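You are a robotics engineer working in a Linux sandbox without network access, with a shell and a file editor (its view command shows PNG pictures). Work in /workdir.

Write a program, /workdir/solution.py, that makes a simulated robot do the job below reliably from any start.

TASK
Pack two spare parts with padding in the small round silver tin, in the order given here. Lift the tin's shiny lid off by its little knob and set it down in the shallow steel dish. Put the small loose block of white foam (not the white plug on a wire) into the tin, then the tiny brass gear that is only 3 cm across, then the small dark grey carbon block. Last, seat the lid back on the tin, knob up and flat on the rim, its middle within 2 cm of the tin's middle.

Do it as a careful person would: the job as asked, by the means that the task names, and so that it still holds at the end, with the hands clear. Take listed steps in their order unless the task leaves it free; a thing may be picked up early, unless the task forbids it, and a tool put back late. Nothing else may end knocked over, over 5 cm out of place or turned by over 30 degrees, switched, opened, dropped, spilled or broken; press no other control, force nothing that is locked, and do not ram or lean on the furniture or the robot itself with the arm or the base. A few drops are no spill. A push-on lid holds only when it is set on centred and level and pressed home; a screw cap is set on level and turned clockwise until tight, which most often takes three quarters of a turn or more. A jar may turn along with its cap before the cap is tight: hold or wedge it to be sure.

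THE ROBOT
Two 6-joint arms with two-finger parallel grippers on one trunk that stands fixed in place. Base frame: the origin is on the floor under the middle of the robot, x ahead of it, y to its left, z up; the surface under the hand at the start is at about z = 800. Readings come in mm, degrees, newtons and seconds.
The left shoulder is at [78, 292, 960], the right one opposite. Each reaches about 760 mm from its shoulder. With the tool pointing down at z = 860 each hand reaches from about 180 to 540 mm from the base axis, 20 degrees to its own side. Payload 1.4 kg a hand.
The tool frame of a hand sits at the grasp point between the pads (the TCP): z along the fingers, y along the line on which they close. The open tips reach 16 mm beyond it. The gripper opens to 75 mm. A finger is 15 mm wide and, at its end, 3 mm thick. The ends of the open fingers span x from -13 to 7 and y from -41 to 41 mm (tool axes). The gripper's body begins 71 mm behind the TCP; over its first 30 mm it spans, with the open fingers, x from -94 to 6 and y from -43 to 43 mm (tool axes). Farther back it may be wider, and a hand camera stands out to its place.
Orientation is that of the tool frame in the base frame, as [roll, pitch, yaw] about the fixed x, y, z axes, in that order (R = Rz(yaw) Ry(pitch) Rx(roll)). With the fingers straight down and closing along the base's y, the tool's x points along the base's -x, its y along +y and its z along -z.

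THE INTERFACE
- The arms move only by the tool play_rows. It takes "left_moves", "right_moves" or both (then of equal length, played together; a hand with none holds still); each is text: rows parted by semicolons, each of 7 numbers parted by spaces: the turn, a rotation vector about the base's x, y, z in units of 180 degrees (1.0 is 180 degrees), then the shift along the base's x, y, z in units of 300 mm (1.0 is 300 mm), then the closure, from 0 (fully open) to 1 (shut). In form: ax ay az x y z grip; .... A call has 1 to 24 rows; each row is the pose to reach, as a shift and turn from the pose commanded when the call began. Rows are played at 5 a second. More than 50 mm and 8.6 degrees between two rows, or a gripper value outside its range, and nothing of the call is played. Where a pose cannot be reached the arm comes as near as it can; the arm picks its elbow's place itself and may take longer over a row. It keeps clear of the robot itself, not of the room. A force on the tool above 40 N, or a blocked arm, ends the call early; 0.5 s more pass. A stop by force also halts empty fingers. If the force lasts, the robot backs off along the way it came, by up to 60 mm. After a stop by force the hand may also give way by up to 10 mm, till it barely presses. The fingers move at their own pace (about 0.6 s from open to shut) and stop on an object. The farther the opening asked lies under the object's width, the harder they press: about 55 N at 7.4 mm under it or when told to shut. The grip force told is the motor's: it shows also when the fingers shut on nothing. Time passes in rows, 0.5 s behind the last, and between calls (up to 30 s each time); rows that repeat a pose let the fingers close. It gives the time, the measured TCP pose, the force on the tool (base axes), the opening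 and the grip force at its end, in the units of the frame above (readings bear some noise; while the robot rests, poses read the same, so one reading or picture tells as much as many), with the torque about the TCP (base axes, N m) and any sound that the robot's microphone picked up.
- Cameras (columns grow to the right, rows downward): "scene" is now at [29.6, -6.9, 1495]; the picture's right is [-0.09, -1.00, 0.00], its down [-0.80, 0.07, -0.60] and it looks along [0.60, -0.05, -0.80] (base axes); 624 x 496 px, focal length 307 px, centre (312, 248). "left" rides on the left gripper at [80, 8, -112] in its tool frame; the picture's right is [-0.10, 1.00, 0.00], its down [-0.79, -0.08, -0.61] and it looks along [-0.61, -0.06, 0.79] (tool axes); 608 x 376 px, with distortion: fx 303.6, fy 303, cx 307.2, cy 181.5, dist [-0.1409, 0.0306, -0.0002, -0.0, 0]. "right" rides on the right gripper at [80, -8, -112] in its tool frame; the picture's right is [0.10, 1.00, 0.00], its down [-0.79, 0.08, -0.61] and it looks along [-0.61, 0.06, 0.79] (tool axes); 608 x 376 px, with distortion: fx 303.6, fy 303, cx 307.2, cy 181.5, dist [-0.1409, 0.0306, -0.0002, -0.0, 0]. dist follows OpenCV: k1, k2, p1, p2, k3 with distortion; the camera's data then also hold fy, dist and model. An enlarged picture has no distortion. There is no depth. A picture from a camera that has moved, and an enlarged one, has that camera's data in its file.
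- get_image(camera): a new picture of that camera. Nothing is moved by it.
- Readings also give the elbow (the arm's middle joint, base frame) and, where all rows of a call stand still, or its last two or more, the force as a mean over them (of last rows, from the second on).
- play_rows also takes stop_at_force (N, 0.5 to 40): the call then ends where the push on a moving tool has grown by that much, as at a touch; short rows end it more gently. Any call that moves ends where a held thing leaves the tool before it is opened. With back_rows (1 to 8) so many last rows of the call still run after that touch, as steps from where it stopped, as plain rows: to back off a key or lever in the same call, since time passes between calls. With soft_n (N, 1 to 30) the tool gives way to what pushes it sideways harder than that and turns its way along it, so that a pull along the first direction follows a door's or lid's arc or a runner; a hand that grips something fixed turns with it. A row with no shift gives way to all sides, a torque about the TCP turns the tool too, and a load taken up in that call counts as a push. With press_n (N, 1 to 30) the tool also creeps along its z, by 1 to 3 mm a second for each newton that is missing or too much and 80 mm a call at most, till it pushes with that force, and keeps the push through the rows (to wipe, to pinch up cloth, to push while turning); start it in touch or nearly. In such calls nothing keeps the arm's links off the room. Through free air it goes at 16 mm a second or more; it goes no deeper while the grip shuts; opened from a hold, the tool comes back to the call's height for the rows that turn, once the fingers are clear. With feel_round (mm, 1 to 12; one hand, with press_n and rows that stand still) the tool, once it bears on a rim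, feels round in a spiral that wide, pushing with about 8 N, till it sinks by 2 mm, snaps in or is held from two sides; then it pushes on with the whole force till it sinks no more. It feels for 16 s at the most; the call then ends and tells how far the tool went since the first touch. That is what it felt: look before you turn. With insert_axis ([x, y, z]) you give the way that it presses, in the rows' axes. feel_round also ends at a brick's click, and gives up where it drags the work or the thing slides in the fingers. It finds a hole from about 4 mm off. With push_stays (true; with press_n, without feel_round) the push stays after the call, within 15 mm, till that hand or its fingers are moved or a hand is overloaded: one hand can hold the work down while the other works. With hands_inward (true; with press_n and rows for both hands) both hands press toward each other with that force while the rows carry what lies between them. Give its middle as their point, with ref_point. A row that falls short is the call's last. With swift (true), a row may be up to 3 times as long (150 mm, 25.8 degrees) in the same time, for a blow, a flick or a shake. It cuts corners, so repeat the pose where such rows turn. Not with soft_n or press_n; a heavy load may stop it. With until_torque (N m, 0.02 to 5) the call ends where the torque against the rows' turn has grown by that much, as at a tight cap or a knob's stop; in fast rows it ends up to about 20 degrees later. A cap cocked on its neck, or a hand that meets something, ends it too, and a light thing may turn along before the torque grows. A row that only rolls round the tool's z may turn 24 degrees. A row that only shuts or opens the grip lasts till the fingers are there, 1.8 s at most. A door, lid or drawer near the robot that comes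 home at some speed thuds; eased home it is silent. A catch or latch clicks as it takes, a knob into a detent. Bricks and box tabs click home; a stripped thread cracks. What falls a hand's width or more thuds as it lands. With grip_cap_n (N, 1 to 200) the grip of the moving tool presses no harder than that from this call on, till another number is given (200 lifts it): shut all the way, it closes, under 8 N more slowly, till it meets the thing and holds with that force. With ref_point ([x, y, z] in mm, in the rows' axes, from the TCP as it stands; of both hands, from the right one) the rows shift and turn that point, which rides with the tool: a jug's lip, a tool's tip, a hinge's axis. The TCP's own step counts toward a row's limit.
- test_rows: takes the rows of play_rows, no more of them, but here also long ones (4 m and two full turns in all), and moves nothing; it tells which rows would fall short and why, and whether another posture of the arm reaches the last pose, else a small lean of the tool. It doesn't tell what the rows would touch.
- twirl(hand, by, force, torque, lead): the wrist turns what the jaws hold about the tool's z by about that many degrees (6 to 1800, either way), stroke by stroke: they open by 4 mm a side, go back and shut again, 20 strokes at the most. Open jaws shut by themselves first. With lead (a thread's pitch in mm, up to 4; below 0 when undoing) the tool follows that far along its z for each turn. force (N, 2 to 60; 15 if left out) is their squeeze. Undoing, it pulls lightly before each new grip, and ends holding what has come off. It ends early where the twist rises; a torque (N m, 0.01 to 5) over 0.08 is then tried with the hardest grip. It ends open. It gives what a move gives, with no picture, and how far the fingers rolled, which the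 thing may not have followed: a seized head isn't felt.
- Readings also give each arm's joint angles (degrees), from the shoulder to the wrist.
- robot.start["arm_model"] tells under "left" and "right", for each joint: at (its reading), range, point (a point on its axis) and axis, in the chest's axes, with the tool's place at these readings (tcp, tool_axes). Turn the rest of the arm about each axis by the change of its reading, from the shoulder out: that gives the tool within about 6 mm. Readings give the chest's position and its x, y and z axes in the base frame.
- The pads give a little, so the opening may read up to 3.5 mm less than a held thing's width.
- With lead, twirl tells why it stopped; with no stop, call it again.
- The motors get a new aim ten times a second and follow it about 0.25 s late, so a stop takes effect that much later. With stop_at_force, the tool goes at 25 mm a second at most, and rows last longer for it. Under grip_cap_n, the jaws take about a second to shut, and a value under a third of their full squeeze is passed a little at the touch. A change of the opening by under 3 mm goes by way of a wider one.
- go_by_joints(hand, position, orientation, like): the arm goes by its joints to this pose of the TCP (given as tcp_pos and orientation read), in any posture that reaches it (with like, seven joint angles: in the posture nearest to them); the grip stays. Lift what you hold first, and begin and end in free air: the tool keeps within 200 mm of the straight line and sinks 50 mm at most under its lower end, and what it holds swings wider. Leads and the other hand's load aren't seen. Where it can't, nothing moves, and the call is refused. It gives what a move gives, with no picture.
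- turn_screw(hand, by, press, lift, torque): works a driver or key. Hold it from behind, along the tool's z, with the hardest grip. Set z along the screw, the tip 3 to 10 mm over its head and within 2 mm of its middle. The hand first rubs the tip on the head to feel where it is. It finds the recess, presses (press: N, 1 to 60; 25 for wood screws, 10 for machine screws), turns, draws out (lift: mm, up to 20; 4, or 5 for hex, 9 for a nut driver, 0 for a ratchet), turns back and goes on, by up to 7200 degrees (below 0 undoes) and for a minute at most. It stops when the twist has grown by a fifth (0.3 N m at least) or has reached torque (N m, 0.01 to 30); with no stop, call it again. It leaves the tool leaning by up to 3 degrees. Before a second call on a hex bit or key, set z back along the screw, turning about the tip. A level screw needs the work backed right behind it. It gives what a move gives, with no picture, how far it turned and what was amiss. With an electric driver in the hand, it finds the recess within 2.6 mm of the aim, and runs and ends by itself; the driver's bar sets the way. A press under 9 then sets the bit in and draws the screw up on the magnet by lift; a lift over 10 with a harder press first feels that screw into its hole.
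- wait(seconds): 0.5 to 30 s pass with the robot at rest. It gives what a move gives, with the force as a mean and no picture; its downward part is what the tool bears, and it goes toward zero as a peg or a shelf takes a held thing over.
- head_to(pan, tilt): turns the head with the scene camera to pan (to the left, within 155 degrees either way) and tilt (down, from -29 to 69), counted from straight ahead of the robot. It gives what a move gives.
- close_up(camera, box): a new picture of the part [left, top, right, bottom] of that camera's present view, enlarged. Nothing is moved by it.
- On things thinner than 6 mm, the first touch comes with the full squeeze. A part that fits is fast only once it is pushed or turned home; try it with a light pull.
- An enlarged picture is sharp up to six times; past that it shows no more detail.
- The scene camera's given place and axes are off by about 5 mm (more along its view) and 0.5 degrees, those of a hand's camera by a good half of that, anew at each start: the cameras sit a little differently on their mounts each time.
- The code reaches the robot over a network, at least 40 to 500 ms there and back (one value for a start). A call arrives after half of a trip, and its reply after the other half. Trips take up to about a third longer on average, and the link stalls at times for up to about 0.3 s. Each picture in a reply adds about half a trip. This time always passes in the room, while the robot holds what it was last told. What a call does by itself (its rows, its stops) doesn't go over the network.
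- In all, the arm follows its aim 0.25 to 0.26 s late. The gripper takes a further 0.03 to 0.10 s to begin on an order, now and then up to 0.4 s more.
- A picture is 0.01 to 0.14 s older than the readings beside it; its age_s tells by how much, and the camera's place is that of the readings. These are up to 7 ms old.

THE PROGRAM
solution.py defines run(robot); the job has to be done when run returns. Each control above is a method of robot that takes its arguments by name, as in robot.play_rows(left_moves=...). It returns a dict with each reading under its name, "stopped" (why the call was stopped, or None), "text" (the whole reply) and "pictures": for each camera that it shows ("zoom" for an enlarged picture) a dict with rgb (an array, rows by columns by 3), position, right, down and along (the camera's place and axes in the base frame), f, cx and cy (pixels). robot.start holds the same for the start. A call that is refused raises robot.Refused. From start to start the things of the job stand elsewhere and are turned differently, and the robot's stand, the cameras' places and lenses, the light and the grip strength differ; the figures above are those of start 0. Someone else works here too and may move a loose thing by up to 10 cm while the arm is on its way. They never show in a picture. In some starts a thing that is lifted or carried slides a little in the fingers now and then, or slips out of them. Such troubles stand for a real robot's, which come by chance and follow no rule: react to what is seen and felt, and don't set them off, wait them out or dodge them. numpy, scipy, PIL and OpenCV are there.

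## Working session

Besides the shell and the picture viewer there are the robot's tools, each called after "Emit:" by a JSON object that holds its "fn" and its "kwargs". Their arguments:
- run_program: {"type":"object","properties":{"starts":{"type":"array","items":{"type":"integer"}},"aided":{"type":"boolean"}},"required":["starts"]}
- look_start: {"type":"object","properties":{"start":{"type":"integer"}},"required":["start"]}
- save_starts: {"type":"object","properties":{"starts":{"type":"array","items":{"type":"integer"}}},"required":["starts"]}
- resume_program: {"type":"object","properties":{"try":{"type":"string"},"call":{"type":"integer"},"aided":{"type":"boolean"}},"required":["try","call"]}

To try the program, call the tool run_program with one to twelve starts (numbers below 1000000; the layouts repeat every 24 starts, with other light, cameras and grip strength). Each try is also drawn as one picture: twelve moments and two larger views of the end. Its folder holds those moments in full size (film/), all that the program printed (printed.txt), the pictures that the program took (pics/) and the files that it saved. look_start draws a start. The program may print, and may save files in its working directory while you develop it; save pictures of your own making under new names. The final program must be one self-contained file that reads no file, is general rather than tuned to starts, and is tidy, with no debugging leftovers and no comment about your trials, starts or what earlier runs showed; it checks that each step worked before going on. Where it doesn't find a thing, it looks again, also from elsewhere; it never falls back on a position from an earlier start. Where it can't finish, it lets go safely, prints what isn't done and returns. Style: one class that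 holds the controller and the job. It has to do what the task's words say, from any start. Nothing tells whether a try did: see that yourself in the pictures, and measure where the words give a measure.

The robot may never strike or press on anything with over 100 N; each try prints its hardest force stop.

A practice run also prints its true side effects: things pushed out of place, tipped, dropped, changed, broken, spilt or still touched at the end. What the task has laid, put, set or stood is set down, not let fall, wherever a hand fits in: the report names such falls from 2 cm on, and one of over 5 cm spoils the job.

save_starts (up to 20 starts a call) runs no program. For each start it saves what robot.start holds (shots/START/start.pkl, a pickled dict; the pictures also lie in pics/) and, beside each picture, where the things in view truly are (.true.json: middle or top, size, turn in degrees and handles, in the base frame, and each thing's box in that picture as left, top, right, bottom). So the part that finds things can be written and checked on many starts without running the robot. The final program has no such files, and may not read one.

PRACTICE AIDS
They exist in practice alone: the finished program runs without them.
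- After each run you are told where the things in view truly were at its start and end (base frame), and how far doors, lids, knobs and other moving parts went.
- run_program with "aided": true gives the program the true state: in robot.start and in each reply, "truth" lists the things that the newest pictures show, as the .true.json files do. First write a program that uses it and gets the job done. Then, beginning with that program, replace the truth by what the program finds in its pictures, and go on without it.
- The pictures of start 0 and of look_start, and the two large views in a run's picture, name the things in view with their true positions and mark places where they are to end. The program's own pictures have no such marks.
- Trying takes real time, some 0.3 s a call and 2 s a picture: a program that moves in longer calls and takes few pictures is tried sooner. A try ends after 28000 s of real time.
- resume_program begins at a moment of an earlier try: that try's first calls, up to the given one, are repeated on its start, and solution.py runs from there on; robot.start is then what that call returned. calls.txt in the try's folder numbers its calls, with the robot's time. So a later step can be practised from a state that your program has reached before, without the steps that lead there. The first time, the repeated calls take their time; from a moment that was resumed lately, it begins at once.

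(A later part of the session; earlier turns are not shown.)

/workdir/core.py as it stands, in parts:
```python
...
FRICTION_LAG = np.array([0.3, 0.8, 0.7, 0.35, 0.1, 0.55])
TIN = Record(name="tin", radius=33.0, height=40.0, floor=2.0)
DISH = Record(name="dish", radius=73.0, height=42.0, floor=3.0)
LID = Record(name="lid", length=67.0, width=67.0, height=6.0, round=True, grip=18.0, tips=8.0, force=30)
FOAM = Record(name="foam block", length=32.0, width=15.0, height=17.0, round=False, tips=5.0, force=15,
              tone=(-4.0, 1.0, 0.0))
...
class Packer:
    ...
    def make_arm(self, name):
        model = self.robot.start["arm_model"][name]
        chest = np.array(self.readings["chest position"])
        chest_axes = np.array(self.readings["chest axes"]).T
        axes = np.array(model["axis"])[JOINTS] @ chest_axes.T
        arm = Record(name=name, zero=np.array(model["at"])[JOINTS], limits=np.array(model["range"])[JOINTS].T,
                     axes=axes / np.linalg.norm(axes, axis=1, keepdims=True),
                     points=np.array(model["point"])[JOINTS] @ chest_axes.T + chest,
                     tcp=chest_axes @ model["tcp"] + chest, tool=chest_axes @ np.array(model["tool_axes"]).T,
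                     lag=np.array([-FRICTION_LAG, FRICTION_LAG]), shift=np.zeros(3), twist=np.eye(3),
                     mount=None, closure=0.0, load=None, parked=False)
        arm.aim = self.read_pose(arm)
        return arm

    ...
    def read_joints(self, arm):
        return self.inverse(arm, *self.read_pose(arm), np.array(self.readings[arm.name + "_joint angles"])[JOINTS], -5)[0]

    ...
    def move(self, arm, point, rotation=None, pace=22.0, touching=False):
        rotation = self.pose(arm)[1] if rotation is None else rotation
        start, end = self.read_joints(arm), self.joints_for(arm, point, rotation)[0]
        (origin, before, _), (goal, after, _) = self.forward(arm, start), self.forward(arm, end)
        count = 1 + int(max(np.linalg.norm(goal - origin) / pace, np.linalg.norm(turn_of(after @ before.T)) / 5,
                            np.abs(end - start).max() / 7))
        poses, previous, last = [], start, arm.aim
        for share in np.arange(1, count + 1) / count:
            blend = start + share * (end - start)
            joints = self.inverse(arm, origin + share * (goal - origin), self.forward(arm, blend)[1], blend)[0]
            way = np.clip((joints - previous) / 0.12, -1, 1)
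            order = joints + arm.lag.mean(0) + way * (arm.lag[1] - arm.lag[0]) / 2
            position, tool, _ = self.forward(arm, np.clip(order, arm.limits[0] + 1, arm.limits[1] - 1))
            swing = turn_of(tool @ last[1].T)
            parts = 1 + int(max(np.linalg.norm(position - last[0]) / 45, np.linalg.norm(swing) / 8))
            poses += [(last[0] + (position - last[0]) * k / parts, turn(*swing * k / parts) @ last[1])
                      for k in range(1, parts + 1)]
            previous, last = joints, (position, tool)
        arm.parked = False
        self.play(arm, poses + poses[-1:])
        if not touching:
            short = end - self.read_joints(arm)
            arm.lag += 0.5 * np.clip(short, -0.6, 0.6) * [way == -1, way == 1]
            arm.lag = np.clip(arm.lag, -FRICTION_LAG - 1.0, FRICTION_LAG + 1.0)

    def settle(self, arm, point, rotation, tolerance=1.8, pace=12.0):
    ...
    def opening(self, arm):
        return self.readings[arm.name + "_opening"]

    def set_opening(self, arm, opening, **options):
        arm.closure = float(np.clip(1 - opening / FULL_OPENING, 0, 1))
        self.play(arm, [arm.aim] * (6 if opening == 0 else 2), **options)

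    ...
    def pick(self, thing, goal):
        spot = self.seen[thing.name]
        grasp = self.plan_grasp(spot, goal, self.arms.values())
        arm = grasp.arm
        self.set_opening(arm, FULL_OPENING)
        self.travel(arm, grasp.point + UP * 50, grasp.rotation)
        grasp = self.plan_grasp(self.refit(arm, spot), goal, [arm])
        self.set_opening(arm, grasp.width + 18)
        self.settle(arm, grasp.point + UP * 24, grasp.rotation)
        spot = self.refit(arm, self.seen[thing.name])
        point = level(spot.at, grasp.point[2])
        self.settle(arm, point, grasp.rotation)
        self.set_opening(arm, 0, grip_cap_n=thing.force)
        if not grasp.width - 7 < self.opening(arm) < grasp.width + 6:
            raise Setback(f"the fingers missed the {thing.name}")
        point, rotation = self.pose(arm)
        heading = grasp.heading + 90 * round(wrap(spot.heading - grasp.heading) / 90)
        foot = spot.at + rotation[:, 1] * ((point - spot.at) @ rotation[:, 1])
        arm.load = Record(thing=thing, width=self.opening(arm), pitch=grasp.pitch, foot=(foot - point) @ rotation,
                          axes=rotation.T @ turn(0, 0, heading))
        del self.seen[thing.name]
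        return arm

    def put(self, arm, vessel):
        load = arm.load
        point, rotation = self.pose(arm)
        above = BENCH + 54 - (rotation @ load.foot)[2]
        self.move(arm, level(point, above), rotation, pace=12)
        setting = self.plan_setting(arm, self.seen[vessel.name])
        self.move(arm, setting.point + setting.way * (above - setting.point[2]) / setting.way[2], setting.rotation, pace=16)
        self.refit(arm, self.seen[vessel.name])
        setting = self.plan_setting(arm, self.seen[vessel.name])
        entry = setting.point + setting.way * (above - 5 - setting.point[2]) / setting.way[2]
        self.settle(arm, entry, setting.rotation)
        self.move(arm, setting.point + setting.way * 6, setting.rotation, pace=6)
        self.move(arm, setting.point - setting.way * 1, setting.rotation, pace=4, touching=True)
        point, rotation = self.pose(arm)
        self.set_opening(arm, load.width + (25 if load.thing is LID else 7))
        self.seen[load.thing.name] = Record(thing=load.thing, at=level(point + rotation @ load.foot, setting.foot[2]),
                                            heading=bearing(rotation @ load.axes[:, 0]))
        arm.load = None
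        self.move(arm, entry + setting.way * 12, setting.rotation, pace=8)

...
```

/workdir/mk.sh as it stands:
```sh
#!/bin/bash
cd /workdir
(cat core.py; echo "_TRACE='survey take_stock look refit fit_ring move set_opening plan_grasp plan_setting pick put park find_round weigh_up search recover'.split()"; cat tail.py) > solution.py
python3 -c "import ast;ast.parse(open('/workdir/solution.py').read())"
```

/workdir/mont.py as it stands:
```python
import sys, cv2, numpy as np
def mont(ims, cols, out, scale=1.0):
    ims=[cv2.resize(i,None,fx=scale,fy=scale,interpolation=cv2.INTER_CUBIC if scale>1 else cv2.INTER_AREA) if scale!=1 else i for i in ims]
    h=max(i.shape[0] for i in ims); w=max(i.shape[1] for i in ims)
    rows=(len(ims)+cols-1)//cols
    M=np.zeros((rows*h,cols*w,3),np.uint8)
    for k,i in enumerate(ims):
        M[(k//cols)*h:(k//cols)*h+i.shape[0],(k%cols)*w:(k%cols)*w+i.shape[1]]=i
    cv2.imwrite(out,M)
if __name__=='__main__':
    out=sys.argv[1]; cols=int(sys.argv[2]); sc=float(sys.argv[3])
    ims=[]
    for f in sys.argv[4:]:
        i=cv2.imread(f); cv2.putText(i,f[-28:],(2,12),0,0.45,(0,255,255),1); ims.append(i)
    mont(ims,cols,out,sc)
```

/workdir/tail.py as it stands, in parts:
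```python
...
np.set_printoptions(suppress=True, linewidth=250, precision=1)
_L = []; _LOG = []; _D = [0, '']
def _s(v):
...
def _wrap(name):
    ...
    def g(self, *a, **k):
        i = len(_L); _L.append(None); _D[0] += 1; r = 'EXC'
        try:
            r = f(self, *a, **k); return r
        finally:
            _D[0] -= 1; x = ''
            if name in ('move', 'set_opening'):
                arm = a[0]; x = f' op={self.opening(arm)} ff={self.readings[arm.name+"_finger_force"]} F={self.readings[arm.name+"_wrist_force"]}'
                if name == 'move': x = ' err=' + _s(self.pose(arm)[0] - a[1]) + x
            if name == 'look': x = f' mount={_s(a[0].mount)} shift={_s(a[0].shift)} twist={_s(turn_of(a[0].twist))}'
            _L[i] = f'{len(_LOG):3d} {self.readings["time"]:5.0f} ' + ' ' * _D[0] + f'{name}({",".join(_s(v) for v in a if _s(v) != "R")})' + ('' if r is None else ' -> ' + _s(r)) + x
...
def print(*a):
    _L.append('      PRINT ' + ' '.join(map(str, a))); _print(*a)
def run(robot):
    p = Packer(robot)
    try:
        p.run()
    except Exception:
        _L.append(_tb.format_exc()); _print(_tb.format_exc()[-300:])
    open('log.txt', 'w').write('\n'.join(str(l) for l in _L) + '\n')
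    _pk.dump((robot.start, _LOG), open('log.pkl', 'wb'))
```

View /workdir/v/a.png

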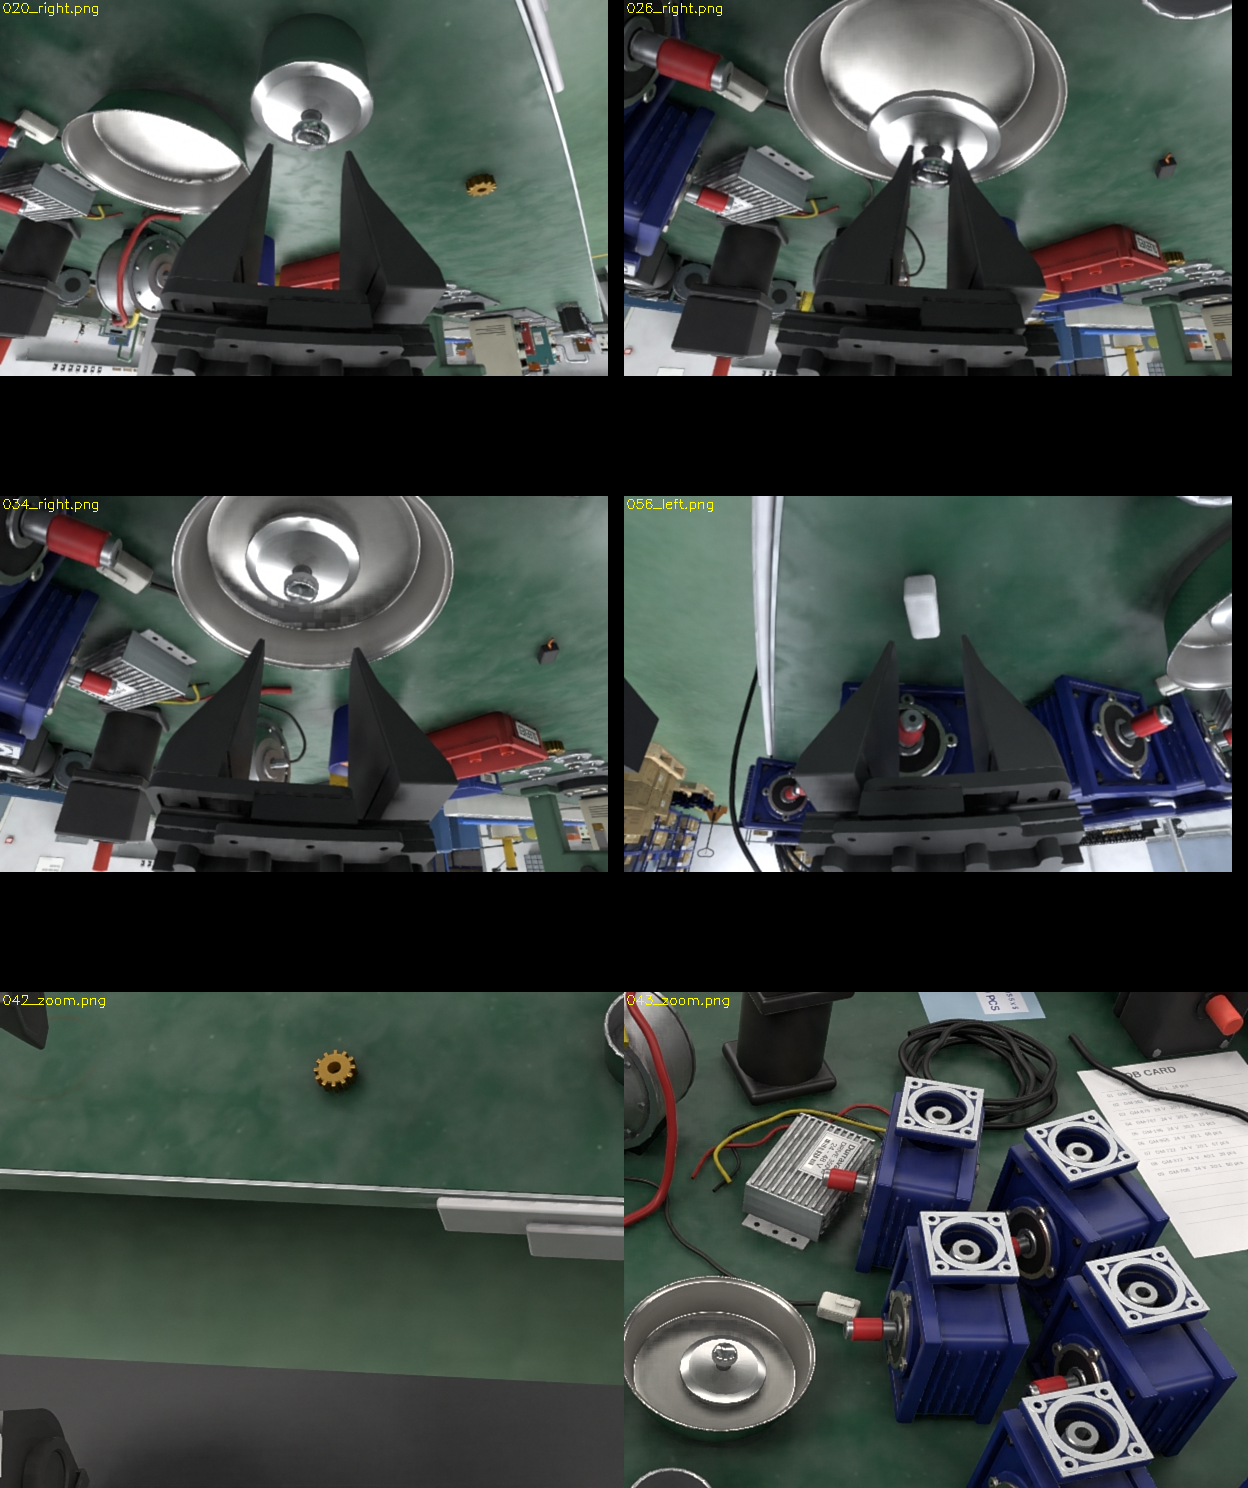

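```bash
cd /workdir/runs/006_start0; ls film; tail -5 calls.txt | cut -c1-300; python3 - <<'E'
import pickle
import sys; sys.path.insert(0,'/workdir')
st,L=pickle.load(open('log.pkl','rb'))
for c,k,r,_ in L[-3:]:
    print(k if len(str(k))<300 else '', r['left_tcp_pos'],r['left_orientation'])
print(L[-1][2]['text'][-600:]); print([t for t in L[-1][2]['truth'] if 'foam' in t['name']])
E
```

```text
00_0s.png
01_5s.png
02_8s.png
03_22s.png
04_29s.png
05_36s.png
06_41s.png
07_48s.png
08_53s.png
09_67s.png
10_73s.png
11_78s.png
46 70.1 s play_rows
47 70.2 s get_image
48 72.8 s play_rows
49 73.9 s play_rows
50 77.5 s play_rows
{'left_moves': '0.00591 0.00446 0.00022 -0.01029 0.01061 -0.08085 0.56000; 0.00586 0.00444 -0.00008 -0.01256 0.01013 -0.10914 0.56000; 0.00582 0.00441 -0.00039 -0.01481 0.00965 -0.13742 0.56000; 0.00582 0.00441 -0.00039 -0.01481 0.00965 -0.13742 0.56000'} [370.5, -144.8, 826.3] [-179.8, 23.5, 118.8]
{'left_moves': '-0.00945 -0.00733 0.00017 0.01400 -0.01296 0.06744 0.56000; -0.00945 -0.00733 0.00017 0.01400 -0.01296 0.06744 0.56000'} [371.2, -145.1, 829.2] [-179.9, 23.9, 118.7]
 [371.5, -146.3, 831.4] [-180.0, 24.3, 118.7]
es: [54.7, 55.3, 0.0, 57.9, 42.6, 87.3, -6.0]
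left_elbow: [196.5, 107.4, 1110.0]
right_tcp_pos: [281.4, -346.0, 1049.3]
right_orientation: [177.5, 14.9, 174.5]
right_wrist_force: [1.8, -0.3, 1.1]
right_mean force: [1.38, 0.1, 0.86]
right_moment: [-0.06, 0.0, 0.01]
right_opening: 44.6
right_finger_force: 0.0
right_joint angles: [-13.6, -11.5, 0.0, 98.2, 78.9, 85.4, -7.9]
right_elbow: [27.9, -295.2, 1217.3]
left joints allow a turn about the tool's z of: [110.0, -120.0]
chest position: [-0.1, -0.1, 960.1]
chest axes: [[1.0, 0.0, 0.0], [0.0, 1.0, 0.0], [0.0, 0.0, 1.0]]
head pan, tilt: [3.0, 57.9]
[{'name': 'foam piece', 'centre': [376.0, -139.0, 809.0], 'corners': [[377.0, -156.0, 803.0], [389.0, -149.0, 805.0], [374.0, -122.0, 805.0], [362.0, -129.0, 805.0]], 'top_z': 819.0}]
```

View /workdir/runs/006_start0/film.png

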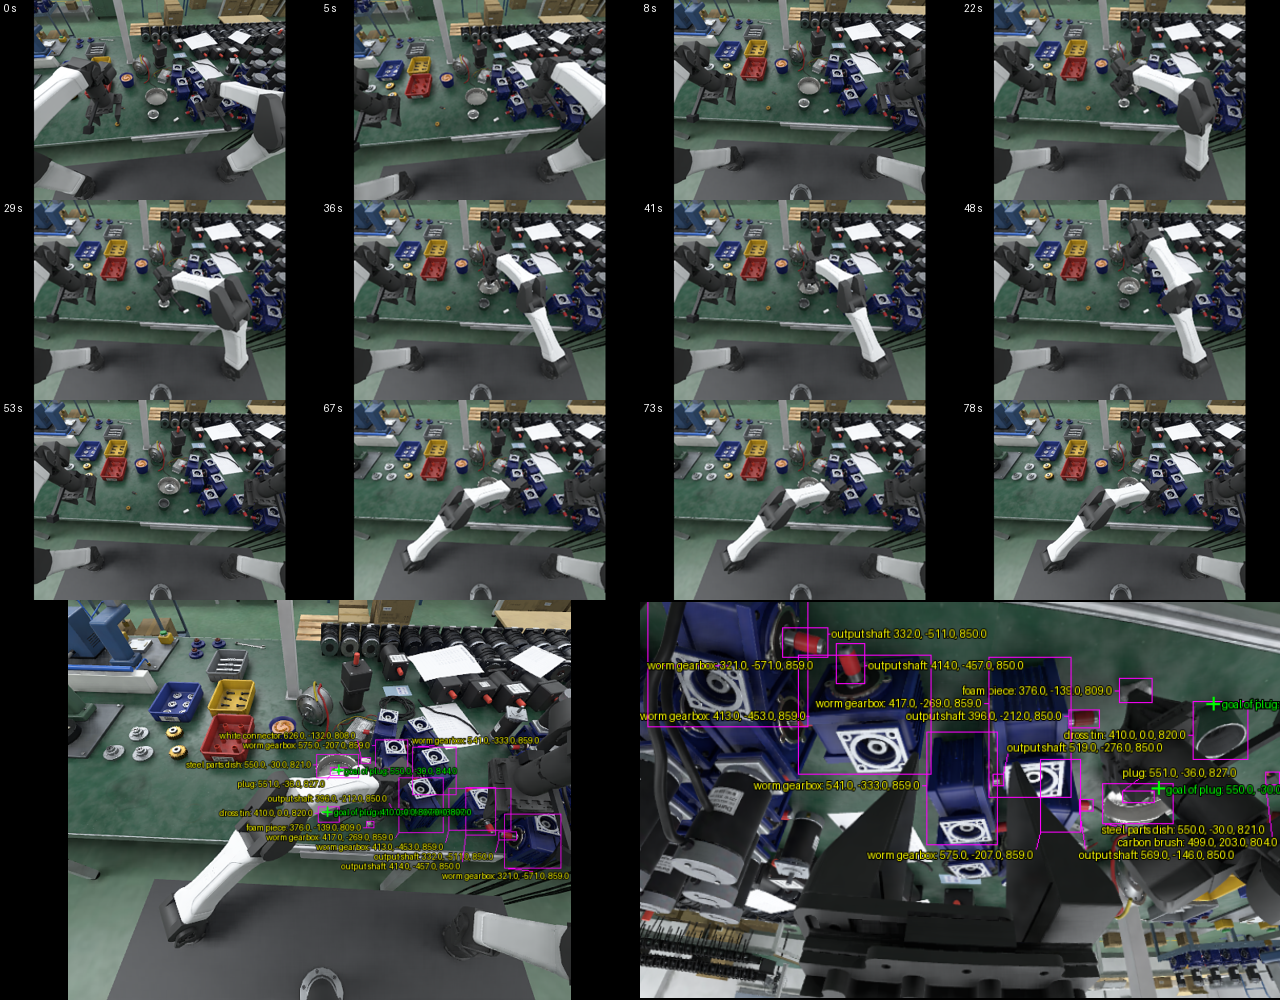

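```bash
cd /workdir && (cat core.py; cat <<'E'

def run(robot):
    import pickle
    np.set_printoptions(suppress=True, precision=1)
    def show(t,r): print(t, r['left_tcp_pos'], r['left_opening'], r['left_finger_force'], r['left_wrist_force'], [(x['centre'],x.get('top_z')) for x in r.get('truth',[]) if 'foam' in x['name']])
    r=robot.get_image(camera='left'); show('img',r)
    robot.close_up(camera='left',box=[230,70,390,190])
    robot.close_up(camera='right',box=[400,40,600,160])
    r=robot.play_rows(left_moves=';'.join(f'0 0 0 0 0 {0.02*i} 1' for i in (1,2,3,4,4))); show('up',r)
    robot.close_up(camera='left',box=[230,70,390,190])
    r=robot.play_rows(left_moves='0 0 0 0 0 0 0.5;0 0 0 0 0 0 0.5'); show('open',r)
    for k in range(9):
        d=-0.1 if k==0 else -0.015
        r=robot.play_rows(left_moves=f'0 0 0 0 0 {d/2} 0.5;0 0 0 0 0 {d} 0.5;0 0 0 0 0 {d} 0.5'); show('down',r)
    robot.close_up(camera='left',box=[230,70,390,190])
    r=robot.play_rows(left_moves=';'.join(['0 0 0 0 0 0 1']*6),grip_cap_n=15); show('shut',r)
    robot.close_up(camera='left',box=[230,70,390,190])
    r=robot.play_rows(left_moves=';'.join(f'0 0 0 0 0 {0.03*i} 1' for i in (1,2,3,4,5,6,6))); show('up',r)
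    robot.close_up(camera='left',box=[230,70,390,190])
E
) > solution.py
```

```text
(no output)
```

Emit:
{"fn": "resume_program", "kwargs": {"try": "006_start0", "call": 50, "aided": true}}

```text
start 0: the program crashed; ended at 77 s after 1 calls; force stops 0; side effects: foam bit is still touched; picture: runs/007_start0/film.png
truly, at the start (base frame, mm): plug middle [410.0, 0.0, 853.0], turned -180.0 degrees; steel parts dish middle [550.0, -30.0, 821.0], turned 180.0 degrees; foam piece middle [375.0, -139.0, 809.0]; dross tin middle [410.0, 0.0, 820.0], turned -180.0 degrees; brass pinion middle [381.0, 223.0, 806.0], turned 38.0 degrees; carbon brush middle [499.0, 203.0, 804.0], turned -120.0 degrees; worm gearbox middle [417.0, -269.0, 859.0], turned -164.0 degrees; output shaft middle [396.0, -212.0, 850.0], turned to -0.0 degrees (shut -2.0, open 2.0); worm gearbox middle [413.0, -453.0, 859.0], turned -80.0 degrees; output shaft middle [414.0, -457.0, 850.0], turned to 0.0 degrees (shut -2.0, open 2.0); output shaft middle [332.0, -511.0, 850.0], turned to -0.0 degrees (shut -2.0, open 2.0); output shaft middle [519.0, -276.0, 850.0], turned to -0.0 degrees (shut -2.0, open 2.0); worm gearbox middle [541.0, -333.0, 859.0], turned -162.0 degrees; worm gearbox middle [321.0, -571.0, 859.0], turned 166.0 degrees; worm gearbox middle [575.0, -207.0, 859.0], turned -178.0 degrees; output shaft middle [569.0, -146.0, 850.0], turned to -0.0 degrees (shut -2.0, open 2.0)
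truly, at the end (base frame, mm): plug middle [553.0, -38.0, 827.0], turned 170.0 degrees; steel parts dish middle [550.0, -30.0, 821.0], turned -180.0 degrees; foam piece middle [375.0, -140.0, 809.0]; dross tin middle [410.0, 0.0, 820.0], turned 180.0 degrees; carbon brush middle [499.0, 203.0, 804.0], turned -120.0 degrees; output shaft middle [396.0, -212.0, 850.0], turned to -0.0 degrees (shut -2.0, open 2.0); worm gearbox middle [417.0, -269.0, 859.0], turned -164.0 degrees; output shaft middle [569.0, -146.0, 850.0], turned to -0.0 degrees (shut -2.0, open 2.0); output shaft middle [519.0, -276.0, 850.0], turned to -0.0 degrees (shut -2.0, open 2.0); worm gearbox middle [575.0, -207.0, 859.0], turned -178.0 degrees; white connector middle [626.0, -132.0, 808.0], turned -108.0 degrees; worm gearbox middle [541.0, -333.0, 859.0], turned -162.0 degrees; worm gearbox middle [413.0, -453.0, 859.0], turned -80.0 degrees; output shaft middle [332.0, -511.0, 850.0], turned to -0.0 degrees (shut -2.0, open 2.0); output shaft middle [414.0, -457.0, 850.0], turned to 0.0 degrees (shut -2.0, open 2.0); worm gearbox middle [321.0, -571.0, 859.0], turned 166.0 degrees
truly, parts that move: output shaft turns from -2 (shut) to 2 (open) degrees: -0 at the start, -0 to -0 on the way, -0 at the end; output shaft turns from -2 (shut) to 2 (open) degrees: 0 at the start, 0 to 0 on the way, 0 at the end; output shaft turns from -2 (shut) to 2 (open) degrees: -0 at the start, -0 to -0 on the way, -0 at the end; output shaft turns from -2 (shut) to 2 (open) degrees: -0 at the start, -0 to -0 on the way, -0 at the end; output shaft turns from -2 (shut) to 2 (open) degrees: -0 at the start, -0 to -0 on the way, -0 at the end; output shaft turns from -2 (shut) to 2 (open) degrees: -0 at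 the start, -0 to -0 on the way, -0 at the end
Traceback (most recent call last):
  File "solution.py", line 643, in run
    r=robot.get_image(camera='left'); show('img',r)
                                      ~~~~^^^^^^^^^
  File "solution.py", line 642, in show
    def show(t,r): print(t, r['left_tcp_pos'], r['left_opening'], r['left_finger_force'], r['left_wrist_force'], [(x['centre'],x.get('top_z')) for x in r.get('truth',[]) if 'foam' in x['name']])
                            ~^^^^^^^^^^^^^^^^
KeyError: 'left_tcp_pos'
```

```bash
cd /workdir && sed -i "s/r=robot.get_image(camera='left'); show('img',r)/r=robot.get_image(camera='left')/" solution.py
```

```text
(no output)
```

Emit:
{"fn": "resume_program", "kwargs": {"try": "006_start0", "call": 50, "aided": true}}

```text
start 0: the program ran to its end; ended at 99 s after 20 calls; force stops 0; side effects: foam bit is still touched; picture: runs/008_start0/film.png
truly, at the start (base frame, mm): plug middle [410.0, 0.0, 853.0], turned -180.0 degrees; steel parts dish middle [550.0, -30.0, 821.0], turned 180.0 degrees; foam piece middle [375.0, -139.0, 809.0]; dross tin middle [410.0, 0.0, 820.0], turned -180.0 degrees; brass pinion middle [381.0, 223.0, 806.0], turned 38.0 degrees; carbon brush middle [499.0, 203.0, 804.0], turned -120.0 degrees; worm gearbox middle [417.0, -269.0, 859.0], turned -164.0 degrees; output shaft middle [396.0, -212.0, 850.0], turned to -0.0 degrees (shut -2.0, open 2.0); worm gearbox middle [413.0, -453.0, 859.0], turned -80.0 degrees; output shaft middle [414.0, -457.0, 850.0], turned to 0.0 degrees (shut -2.0, open 2.0); output shaft middle [332.0, -511.0, 850.0], turned to -0.0 degrees (shut -2.0, open 2.0); output shaft middle [519.0, -276.0, 850.0], turned to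 -0.0 degrees (shut -2.0, open 2.0); worm gearbox middle [541.0, -333.0, 859.0], turned -162.0 degrees; worm gearbox middle [321.0, -571.0, 859.0], turned 166.0 degrees; worm gearbox middle [575.0, -207.0, 859.0], turned -178.0 degrees; output shaft middle [569.0, -146.0, 850.0], turned to -0.0 degrees (shut -2.0, open 2.0)
truly, at the end (base frame, mm): plug middle [553.0, -38.0, 827.0], turned 170.0 degrees; steel parts dish middle [550.0, -30.0, 821.0], turned -180.0 degrees; foam piece middle [375.0, -125.0, 822.0]; dross tin middle [410.0, 0.0, 820.0], turned 180.0 degrees; carbon brush middle [499.0, 203.0, 804.0], turned -120.0 degrees; output shaft middle [396.0, -212.0, 850.0], turned to -0.0 degrees (shut -2.0, open 2.0); worm gearbox middle [417.0, -269.0, 859.0], turned -164.0 degrees; output shaft middle [569.0, -146.0, 850.0], turned to -0.0 degrees (shut -2.0, open 2.0); output shaft middle [519.0, -276.0, 850.0], turned to -0.0 degrees (shut -2.0, open 2.0); worm gearbox middle [575.0, -207.0, 859.0], turned -178.0 degrees; white connector middle [626.0, -132.0, 808.0], turned -108.0 degrees; worm gearbox middle [541.0, -333.0, 859.0], turned -162.0 degrees; worm gearbox middle [413.0, -453.0, 859.0], turned -80.0 degrees; output shaft middle [332.0, -511.0, 850.0], turned to -0.0 degrees (shut -2.0, open 2.0); output shaft middle [414.0, -457.0, 850.0], turned to 0.0 degrees (shut -2.0, open 2.0); worm gearbox middle [321.0, -571.0, 859.0], turned 166.0 degrees
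truly, parts that move: output shaft turns from -2 (shut) to 2 (open) degrees: -0 at the start, -0 to -0 on the way, -0 at the end; output shaft turns from -2 (shut) to 2 (open) degrees: 0 at the start, 0 to 0 on the way, 0 at the end; output shaft turns from -2 (shut) to 2 (open) degrees: -0 at the start, -0 to -0 on the way, -0 at the end; output shaft turns from -2 (shut) to 2 (open) degrees: -0 at the start, -0 to -0 on the way, -0 at the end; output shaft turns from -2 (shut) to 2 (open) degrees: -0 at the start, -0 to -0 on the way, -0 at the end; output shaft turns from -2 (shut) to 2 (open) degrees: -0 at the start, -0 to -0 on the way, -0 at the end
up [370.7, -145.1, 849.5] 0.8 44.6 [2.1, -0.7, -2.4] [([374.0, -138.0, 827.0], 837.0)]
open [370.7, -144.9, 850.0] 37.7 0.1 [0.4, 0.6, -2.2] [([388.0, -128.0, 808.0], 816.0)]
down [372.4, -149.0, 834.9] 37.7 0.1 [3.0, -3.4, 1.3] [([389.0, -129.0, 808.0], 817.0)]
down [372.9, -149.7, 833.8] 37.7 0.7 [1.7, -1.9, 2.1] [([389.0, -129.0, 808.0], 818.0)]
down [373.4, -150.8, 831.7] 37.7 0.2 [0.8, -1.2, 2.8] [([390.0, -129.0, 808.0], 819.0)]
down [374.9, -151.6, 828.9] 37.7 0.4 [1.0, -1.8, 2.6] [([391.0, -130.0, 808.0], 821.0)]
down [375.5, -152.5, 828.5] 37.7 0.1 [0.0, 0.9, 3.1] [([392.0, -131.0, 808.0], 823.0)]
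down [377.4, -154.1, 827.2] 37.7 0.2 [1.7, -1.1, 3.3] [([393.0, -132.0, 809.0], 824.0)]
down [380.0, -155.1, 826.4] 37.8 0.5 [-0.3, 1.2, 3.8] [([395.0, -133.0, 809.0], 824.0)]
down [383.3, -155.5, 823.4] 37.9 1.0 [0.7, 0.2, 5.9] [([398.0, -133.0, 808.0], 823.0)]
down [383.4, -155.5, 823.2] 37.9 0.8 [1.2, -1.4, 7.6] [([399.0, -133.0, 808.0], 823.0)]
shut [392.9, -156.7, 823.6] 0.8 31.4 [0.1, 3.2, 4.8] [([398.0, -138.0, 809.0], 822.0)]
up [373.3, -142.8, 839.8] 0.7 31.0 [3.8, -5.6, -1.4] [([375.0, -125.0, 822.0], 838.0)]
```

```bash
cd /workdir/runs/008_start0/pics; ls *.png | tr '\n' ' '; python3 /workdir/mont.py /workdir/v/a.png 3 0.66 $(ls *zoom.png)
```

```text
064_left.png 065_zoom.png 066_zoom.png 069_zoom.png 082_zoom.png 085_zoom.png 087_zoom.png 
```

View /workdir/v/a.png

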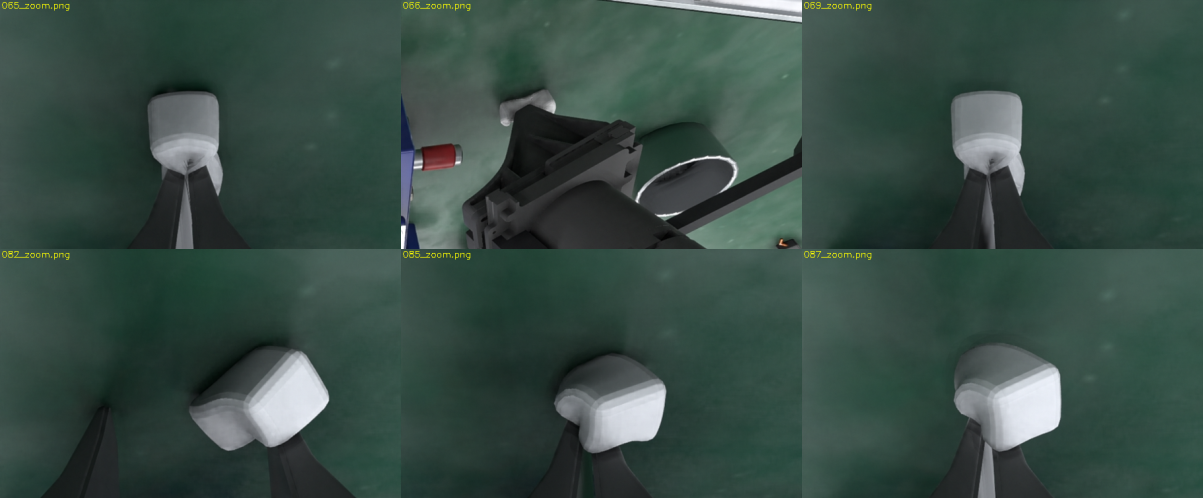

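```bash
cd /workdir && python3 - <<'E'
s=open('core.py').read()
s=s.replace('DISH = Record(name="dish", radius=73.0, height=42.0, floor=3.0)','DISH = Record(name="dish", radius=73.0, height=42.0, floor=14.0)')
s=s.replace('tips=5.0, force=15,','tips=4.0, force=None,')
s=s.replace('''        self.set_opening(arm, 0, grip_cap_n=thing.force)
        if not grasp.width - 7 < self.opening(arm) < grasp.width + 6:
''','''        if thing is FOAM:
            self.set_opening(arm, grasp.width - 8)
        else:
            self.set_opening(arm, 0, grip_cap_n=thing.force)
        if not grasp.width - 10 < self.opening(arm) < grasp.width + 6:
''')
s=s.replace("arm.load = Record(thing=thing, width=self.opening(arm),","arm.load = Record(thing=thing, width=grasp.width,")
s=s.replace("(25 if load.thing is LID else 7)","(25 if load.thing is LID else 5)")
s=s.replace('''            order = joints + arm.lag.mean(0) + way * (arm.lag[1] - arm.lag[0]) / 2
''','''            order = joints + arm.lag[:, 0] + way * arm.lag[:, 1]
''')
s=s.replace('''        if not touching:
            short = end - self.read_joints(arm)
            arm.lag += 0.5 * np.clip(short, -0.6, 0.6) * [way == -1, way == 1]
            arm.lag = np.clip(arm.lag, -FRICTION_LAG - 1.0, FRICTION_LAG + 1.0)
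''','''        self.dbg = (arm.name, start, end, way, order, self.read_joints(arm), touching, arm.load is not None)
        if not touching:
            self.learn_lag(arm, way, end - self.read_joints(arm), np.linalg.norm(goal - origin))

    @staticmethod
    def learn_lag(arm, way, short, distance):
        arm.doubt[:, 0, 0] += FRICTION_LAG ** 2 * (0.01 + distance / 1000)
        mix = np.c_[np.ones(6), way]
        spread = np.einsum("jab,jb->ja", arm.doubt, mix)
        gain = spread * (np.abs(way[:, None]) == 1) / ((mix * spread).sum(1, keepdims=True) + 0.01)
        arm.lag = np.clip(arm.lag + gain * np.clip(short, -1, 1)[:, None], [-1.5, 0], [1.5, 1.5])
        arm.doubt -= gain[:, :, None] * spread[:, None, :]
''')
s=s.replace("lag=np.array([-FRICTION_LAG, FRICTION_LAG]), shift","lag=np.c_[np.zeros(6), FRICTION_LAG], doubt=FRICTION_LAG[:, None, None] ** 2 * np.eye(2) / 10,\n                     shift")
open('core.py','w').write(s)
s=open('tail.py').read()
s=s.replace("                if name == 'move': x =","                if name == 'move' and r != 'EXC': _M.append(self.dbg)\n                if name == 'move': x =").replace("_L = [];","_M = []; _L = [];").replace("    _pk.dump((robot.start","    _pk.dump(_M, open('moves.pkl', 'wb')); _pk.dump((robot.start")
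open('tail.py','w').write(s)
E
./mk.sh
```

```text
(no output)
```

Emit:
{"fn": "run_program", "kwargs": {"starts": [0], "aided": true}}

```text
start 0: the program ran to its end; ended at 265 s after 164 calls; force stops 0; side effects: none; picture: runs/009_start0/film.png
truly, at the start (base frame, mm): plug middle [410.0, 0.0, 853.0], turned -180.0 degrees; steel parts dish middle [550.0, -30.0, 821.0], turned 180.0 degrees; foam piece middle [375.0, -139.0, 809.0]; dross tin middle [410.0, 0.0, 820.0], turned -180.0 degrees; brass pinion middle [381.0, 223.0, 806.0], turned 38.0 degrees; carbon brush middle [499.0, 203.0, 804.0], turned -120.0 degrees; worm gearbox middle [417.0, -269.0, 859.0], turned -164.0 degrees; output shaft middle [396.0, -212.0, 850.0], turned to -0.0 degrees (shut -2.0, open 2.0); worm gearbox middle [413.0, -453.0, 859.0], turned -80.0 degrees; output shaft middle [414.0, -457.0, 850.0], turned to 0.0 degrees (shut -2.0, open 2.0); output shaft middle [332.0, -511.0, 850.0], turned to -0.0 degrees (shut -2.0, open 2.0); output shaft middle [519.0, -276.0, 850.0], turned to -0.0 degrees (shut -2.0, open 2.0); worm gearbox middle [541.0, -333.0, 859.0], turned -162.0 degrees; worm gearbox middle [321.0, -571.0, 859.0], turned 166.0 degrees; worm gearbox middle [575.0, -207.0, 859.0], turned -178.0 degrees; output shaft middle [569.0, -146.0, 850.0], turned to -0.0 degrees (shut -2.0, open 2.0)
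truly, at the end (base frame, mm): plug middle [410.0, 1.0, 853.0], turned -179.0 degrees; steel parts dish middle [550.0, -30.0, 821.0], turned -180.0 degrees; foam piece middle [425.0, 13.0, 813.0]; dross tin middle [411.0, 2.0, 820.0], turned 177.0 degrees; brass pinion middle [406.0, -1.0, 810.0], turned -77.0 degrees; carbon brush middle [402.0, 0.0, 820.0], turned 124.0 degrees; worm gearbox middle [417.0, -269.0, 859.0], turned -164.0 degrees; worm gearbox middle [413.0, -453.0, 859.0], turned -80.0 degrees; output shaft middle [332.0, -511.0, 850.0], turned to -0.0 degrees (shut -2.0, open 2.0); output shaft middle [414.0, -457.0, 850.0], turned to 0.0 degrees (shut -2.0, open 2.0); output shaft middle [396.0, -212.0, 850.0], turned to -0.0 degrees (shut -2.0, open 2.0); worm gearbox middle [321.0, -571.0, 859.0], turned 166.0 degrees; output shaft middle [519.0, -276.0, 850.0], turned to -0.0 degrees (shut -2.0, open 2.0); worm gearbox middle [541.0, -333.0, 859.0], turned -162.0 degrees; gear motor middle [445.0, -576.0, 922.0], turned -172.0 degrees; worm gearbox middle [575.0, -207.0, 859.0], turned -178.0 degrees
truly, parts that move: output shaft turns from -2 (shut) to 2 (open) degrees: -0 at the start, -0 to -0 on the way, -0 at the end; output shaft turns from -2 (shut) to 2 (open) degrees: 0 at the start, 0 to 0 on the way, 0 at the end; output shaft turns from -2 (shut) to 2 (open) degrees: -0 at the start, -0 to -0 on the way, -0 at the end; output shaft turns from -2 (shut) to 2 (open) degrees: -0 at the start, -0 to -0 on the way, -0 at the end; output shaft turns from -2 (shut) to 2 (open) degrees: -0 at the start, -0 to -0 on the way, -0 at the end; output shaft turns from -2 (shut) to 2 (open) degrees: -0 at the start, -0 to -0 on the way, -0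 at the end
```

```bash
cd /workdir/runs/009_start0; grep -v -E 'park|fit_ring|survey|plan_grasp|refit' log.txt | sed -n '/pick(foam/,/pick(lid/p' | sed -E 's/\{thing=[^}]*\}//g; s/ F=.*//; s/mount=[^]]*\]//' | cut -c1-170 | grep -v -E '975.0\]|985.0\]|1035.0\]|890.0\]' | head -90; ls pics/*left.png pics/*right.png | tr '\n' ' '
```

```text
 53    79 pick(foam block,) -> left
 42    61  set_opening(left,75.00) op=75.0 ff=0.1
 44    68  move(left,[378.0, -140.1, 862.2]) err=[-1.5, 2.2, -11.4] op=75.0 ff=0.0
 45    68   look(left) -> view(141, 188)  shift=[1.6, 7.5, -6.4] twist=[-0.54, 1.71, -1.05]
 46    71  set_opening(left,33.00) op=33.1 ff=0.1
 47    72  move(left,[377.5, -140.6, 836.2],12.00) err=[0.73, 0.23, 0.63] op=33.1 ff=0.2
 48    72   look(left) -> view(136, 183)  shift=[3.3, 9.6, -8.5] twist=[-0.54, 1.8, -1.15]
 49    74  move(left,[377.5, -140.6, 812.2],12.00) err=[-2.2, 0.7, -4.8] op=33.1 ff=0.0
 50    75  move(left,[377.5, -140.6, 812.2],12.00) err=[2.7, -0.1, 5.1] op=33.1 ff=0.1
 51    76  move(left,[377.5, -140.6, 812.2],12.00) err=[0.6, -1.8, 5.8] op=33.1 ff=0.0
 52    78  move(left,[377.5, -140.6, 812.2],12.00) err=[1.29, 1.26, -0.61] op=33.1 ff=0.0
 53    79  set_opening(left,7.00) op=6.8 ff=4.1
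      T plu[549, -31, 827]t0z841.0 pie[376, -139, 809]tz818.0 tin[410, 0, 820]t0z840.0 pin[381, 223, 806]t0z812.0 bru[499, 203, 804]t0z809.0
 63    96 put(left,tin)
 54    81  move(left,[378.3, -139.2, 863.6]) err=[0.9, -0.5, -1.4] op=6.8 ff=3.6
      T plu[549, -31, 827]t0z841.0 pie[376, -140, 860]tz869.0 tin[410, 0, 820]t0z840.0 pin[381, 223, 806]t0z812.0 bru[499, 203, 804]t0z809.0
 54    81  plan_setting(left,) -> {point=[420.6, 8.8, 813.3] foot=[422.8, 10.1, 802.0] way=[-0.17, -0.2, 0.97] cost=-1.94 gap=1.65 why=(0,16,0,15)}
 55    84  move(left,[411.8, -1.4, 863.6]) err=[-0.31, 2.74, -2.2] op=6.8 ff=3.4
      T plu[549, -31, 827]t0z841.0 pie[407, -1, 862]tz871.0 tin[410, 0, 820]t0z840.0 pin[381, 223, 806]t0z812.0 bru[499, 203, 804]t0z809.0
 56    84   look(left) -> view(386, 472)  shift=[-0.2, 4.2, -6.7] twist=[-0.54, 1.41, -0.36]
 56    84  plan_setting(left,) -> {point=[419.5, 9.2, 813.3] foot=[421.7, 10.5, 802.0] way=[-0.17, -0.2, 0.97] cost=-1.94 gap=1.65 why=(0,16,0,15)}
 57    86  move(left,[411.5, 0.0, 858.6],12.00) err=[-0.38, 1.01, -2.71] op=6.8 ff=3.6
      T plu[549, -31, 827]t0z841.0 pie[410, 4, 855]tz865.0 tin[410, 0, 820]t0z840.0 pin[381, 223, 806]t0z812.0 bru[499, 203, 804]t0z809.0
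 58    87  move(left,[411.5, 0.0, 858.6],12.00) err=[0.3, -2.7, 4.8] op=6.8 ff=3.3
      T plu[549, -31, 827]t0z841.0 pie[412, 2, 862]tz872.0 tin[410, 0, 820]t0z840.0 pin[381, 223, 806]t0z812.0 bru[499, 203, 804]t0z809.0
 59    88  move(left,[411.5, 0.0, 858.6],12.00) err=[0.75, 0.1, -0.39] op=6.8 ff=3.8
      T plu[549, -31, 827]t0z841.0 pie[412, 4, 857]tz867.0 tin[410, 0, 820]t0z840.0 pin[381, 223, 806]t0z812.0 bru[499, 203, 804]t0z809.0
 60    91  move(left,[418.5, 8.0, 819.1]) err=[-1.74, 1.97, -1.42] op=6.8 ff=3.3
      T plu[549, -31, 827]t0z841.0 pie[416, 13, 817]tz827.0 tin[410, 0, 820]t0z840.0 pin[381, 223, 806]t0z812.0 bru[499, 203, 804]t0z809.0
 61    92  move(left,[419.6, 9.4, 812.3]) err=[1.19, -0.58, 1.26] op=6.8 ff=3.2
      T plu[549, -31, 827]t0z841.0 pie[420, 12, 813]tz823.0 tin[410, 0, 820]t0z840.0 pin[381, 223, 806]t0z812.0 bru[499, 203, 804]t0z809.0
 62    93  set_opening(left,20.00) op=19.7 ff=0.1
      T plu[549, -31, 827]t0z841.0 pie[421, 13, 813]tz822.0 tin[410, 1, 820]t0z840.0 pin[381, 223, 806]t0z812.0 bru[499, 203, 804]t0z809.0
 63    96  move(left,[409.5, -2.3, 870.2]) err=[-0.1, -2.13, 1.55] op=19.8 ff=0.1
      T plu[549, -31, 827]t0z841.0 pie[422, 14, 813]tz822.0 tin[410, 1, 820]t0z840.0 pin[381, 223, 806]t0z812.0 bru[499, 203, 804]t0z809.0
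 64    96 look(left) -> view(373, 449)  shift=[1.2, 6.2, -6.7] twist=[-0.64, 1.52, -0.67]
 82   125 pick(brass gear,) -> left
 74   110  set_opening(left,75.00) op=75.1 ff=0.0
 76   114  move(left,[382.1, 218.8, 860.2]) err=[-1.13, -0.91, -1.82] op=75.1 ff=0.1
 77   114   look(left) -> view(323, 381)  shift=[-1.6, -1.3, -4.3] twist=[-0.49, 1.02, -1.36]
 78   118  set_opening(left,47.00) op=46.9 ff=0.1
 79   119  move(left,[382.1, 218.8, 834.2],12.00) err=[0.77, -1.02, -0.98] op=46.9 ff=0.1
 80   119   look(left) -> view(234, 276)  shift=[-2.0, -2.9, -3.6] twist=[-0.43, 1.21, -1.16]
 81   122  move(left,[382.6, 218.8, 810.2],12.00) err=[-0.61, -0.91, 0.88] op=46.9 ff=0.0
 82   125  set_opening(left,0) op=28.8 ff=21.1
 93   153 put(left,tin)
 83   127  move(left,[381.5, 217.8, 864.1]) err=[-0.36, -0.44, 1.42] op=28.8 ff=21.8
      T plu[549, -31, 827]t0z841.0 pie[422, 14, 813]tz822.0 tin[410, 1, 820]t0z840.0 pin[380, 223, 860]t0z866.0 bru[499, 203, 804]t0z809.0
 83   127  plan_setting(left,) -> {point=[405.5, -7.1, 815.9] foot=[404.2, -8.6, 802.0] way=[0.2, 0.19, 0.96] cost=0.72 gap=1.66 why=(75,10,0,16)}
 84   131  move(left,[415.3, 2.6, 864.1]) err=[-0.54, -1.18, -1.84] op=28.8 ff=21.6
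      T plu[549, -31, 827]t0z841.0 pie[422, 14, 813]tz822.0 tin[410, 1, 820]t0z840.0 pin[416, 9, 858]t15z869.0 bru[499, 203, 804]t0z809.0
 85   131   look(left) -> view(566, 647)  shift=[2.0, 2.5, -5.1] twist=[-1.69, -0.37, -1.24]
 85   131  plan_setting(left,) -> {point=[406.2, -5.4, 813.8] foot=[404.7, -7.0, 802.0] way=[0.1, 0.09, 0.99] cost=1.40 gap=1.07 why=(-90,10,0,8)}
 87   143  move(left,[410.9, -1.1, 859.1],12.00) err=[1.87, -0.8, -0.14] op=28.8 ff=20.8
      T plu[549, -31, 827]t0z841.0 pie[422, 14, 813]tz822.0 tin[410, 1, 820]t0z840.0 pin[413, 8, 860]t18z870.0 bru[499, 203, 804]t0z809.0
      T plu[549, -31, 827]t0z841.0 pie[422, 14, 813]tz822.0 tin[410, 1, 820]t0z840.0 pin[411, 2, 855]t7z863.0 bru[499, 203, 804]t0z809.0
 88   144  move(left,[410.9, -1.1, 859.1],12.00) err=[1.69, 0.13, 1.39] op=28.8 ff=21.8
      T plu[549, -31, 827]t0z841.0 pie[422, 14, 813]tz822.0 tin[410, 1, 820]t0z840.0 pin[411, 3, 856]t7z865.0 bru[499, 203, 804]t0z809.0
 89   145  move(left,[410.9, -1.1, 859.1],12.00) err=[-1.45, 0.26, 0.29] op=28.8 ff=20.4
      T plu[549, -31, 827]t0z841.0 pie[422, 14, 813]tz822.0 tin[410, 1, 820]t0z840.0 pin[409, 4, 855]t7z864.0 bru[499, 203, 804]t0z809.0
 90   147  move(left,[406.8, -4.9, 819.8]) err=[-0.4, -0.5, 3.1] op=28.8 ff=21.0
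      T plu[549, -31, 827]t0z841.0 pie[422, 15, 813]tz822.0 tin[410, 1, 820]t0z840.0 pin[406, 1, 820]t7z828.0 bru[499, 203, 804]t0z809.0
 91   149  move(left,[406.1, -5.5, 812.8]) err=[0.33, 0.13, 2.23] op=28.8 ff=20.8
      T plu[549, -31, 827]t0z841.0 pie[423, 15, 813]tz822.0 tin[410, 1, 820]t0z840.0 pin[406, 1, 812]t8z820.0 bru[499, 203, 804]t0z809.0
 92   151  set_opening(left,34.00) op=33.8 ff=0.1
      T plu[549, -31, 827]t0z841.0 pie[425, 13, 813]tz822.0 tin[411, 2, 820]t0z840.0 pin[406, -1, 810]t0z816.0 bru[499, 203, 804]t0z809.0
 93   153  move(left,[412.1, 0.0, 870.9]) err=[-0.1, -1.7, 4.1] op=33.8 ff=0.1
 94   153 look(left) -> view(241, 281)  shift=[1.7, 3.8, -5.1] twist=[1.25, 0.39, -1.81]
115   190 pick(carbon block,) -> left
105   169  set_opening(left,75.00) op=75.2 ff=0.0
107   175  move(left,[502.6, 205.3, 859.2]) err=[-0.71, 1.08, -0.76] op=75.2 ff=0.1
108   175   look(left) -> view(314, 357)  shift=[-0.6, -3.3, -3.4] twist=[-1.25, -0.21, -0.8]
109   180  set_opening(left,32.00) op=31.9 ff=0.0
110   181  move(left,[502.6, 204.8, 833.2],12.00) err=[0.23, 1.77, -0.76] op=31.9 ff=0.2
111   182  move(left,[502.6, 204.8, 833.2],12.00) err=[-0.03, -0.91, 0.61] op=31.9 ff=0.1
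112   182   look(left) -> view(249, 286)  shift=[-0.6, -2.6, -4.0] twist=[-1.32, -0.13, -0.77]
113   185  move(left,[502.1, 204.8, 809.2],12.00) err=[1.77, 0.13, -0.81] op=31.9 ff=0.0
114   186  move(left,[502.1, 204.8, 809.2],12.00) err=[-1.28, 0.74, -0.31] op=31.9 ff=0.0
115   190  set_opening(left,0) op=12.9 ff=16.9
      T plu[549, -31, 827]t0z841.0 pie[425, 13, 813]tz822.0 tin[411, 2, 820]t0z840.0 pin[406, -1, 810]t0z816.0 bru[497, 205, 805]t0z810.0
126   210 put(left,tin)
116   191  move(left,[500.5, 206.1, 865.1]) err=[-0.05, 0.69, 2.51] op=12.9 ff=16.3
      T plu[549, -31, 827]t0z841.0 pie[425, 13, 813]tz822.0 tin[411, 2, 820]t0z840.0 pin[406, -1, 810]t0z816.0 bru[497, 205, 862]t1z866.0
116   191  plan_setting(left,) -> {point=[405.1, -7.3, 825.1] foot=[404.9, -7.0, 814.0] way=[0.0, 0.0, 1.0] cost=-4.50 gap=3.83 why=(-15,9.81,12.00,0)}
118   198  move(left,[405.1, -7.3, 865.1]) err=[2.44, 0.47, -1.7] op=12.9 ff=16.4
      T plu[549, -31, 827]t0z841.0 pie[425, 13, 813]tz822.0 tin[411, 2, 820]t0z840.0 pin[406, -1, 810]t0z816.0 bru[404, 10, 856]t2z861.0
119   198   look(left) -> view(219, 286)  shift=[-0.1, 6.1, -6.0] twist=[-0.47, 1.57, -1.46]
119   198  plan_setting(left,) -> {point=[405.1, -7.3, 825.1] foot=[404.9, -7.0, 814.0] way=[0.0, 0.0, 1.0] cost=-4.50 gap=3.73 why=(-15,10.16,12.00,0)}
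120   201  move(left,[405.1, -7.3, 860.1],12.00) err=[-2.0, 0.8, -3.5] op=12.9 ff=16.5
      T plu[549, -31, 827]t0z841.0 pie[425, 13, 813]tz822.0 tin[411, 2, 820]t0z840.0 pin[406, -1, 810]t0z816.0 bru[400, 1, 850]t1z855.0
pics/000_left.png pics/000_right.png pics/016_right.png pics/021_right.png pics/028_right.png pics/039_right.png pics/054_left.png pics/058_left.png pics/068_left.png pics/078_left.png pics/093_left.png pics/097_left.png pics/103_left.png pics/114_left.png pics/130_left.png pics/134_left.png pics/143_left.png pics/152_left.png pics/166_right.png pics/170_right.png pics/175_right.png pics/183_right.png 
```

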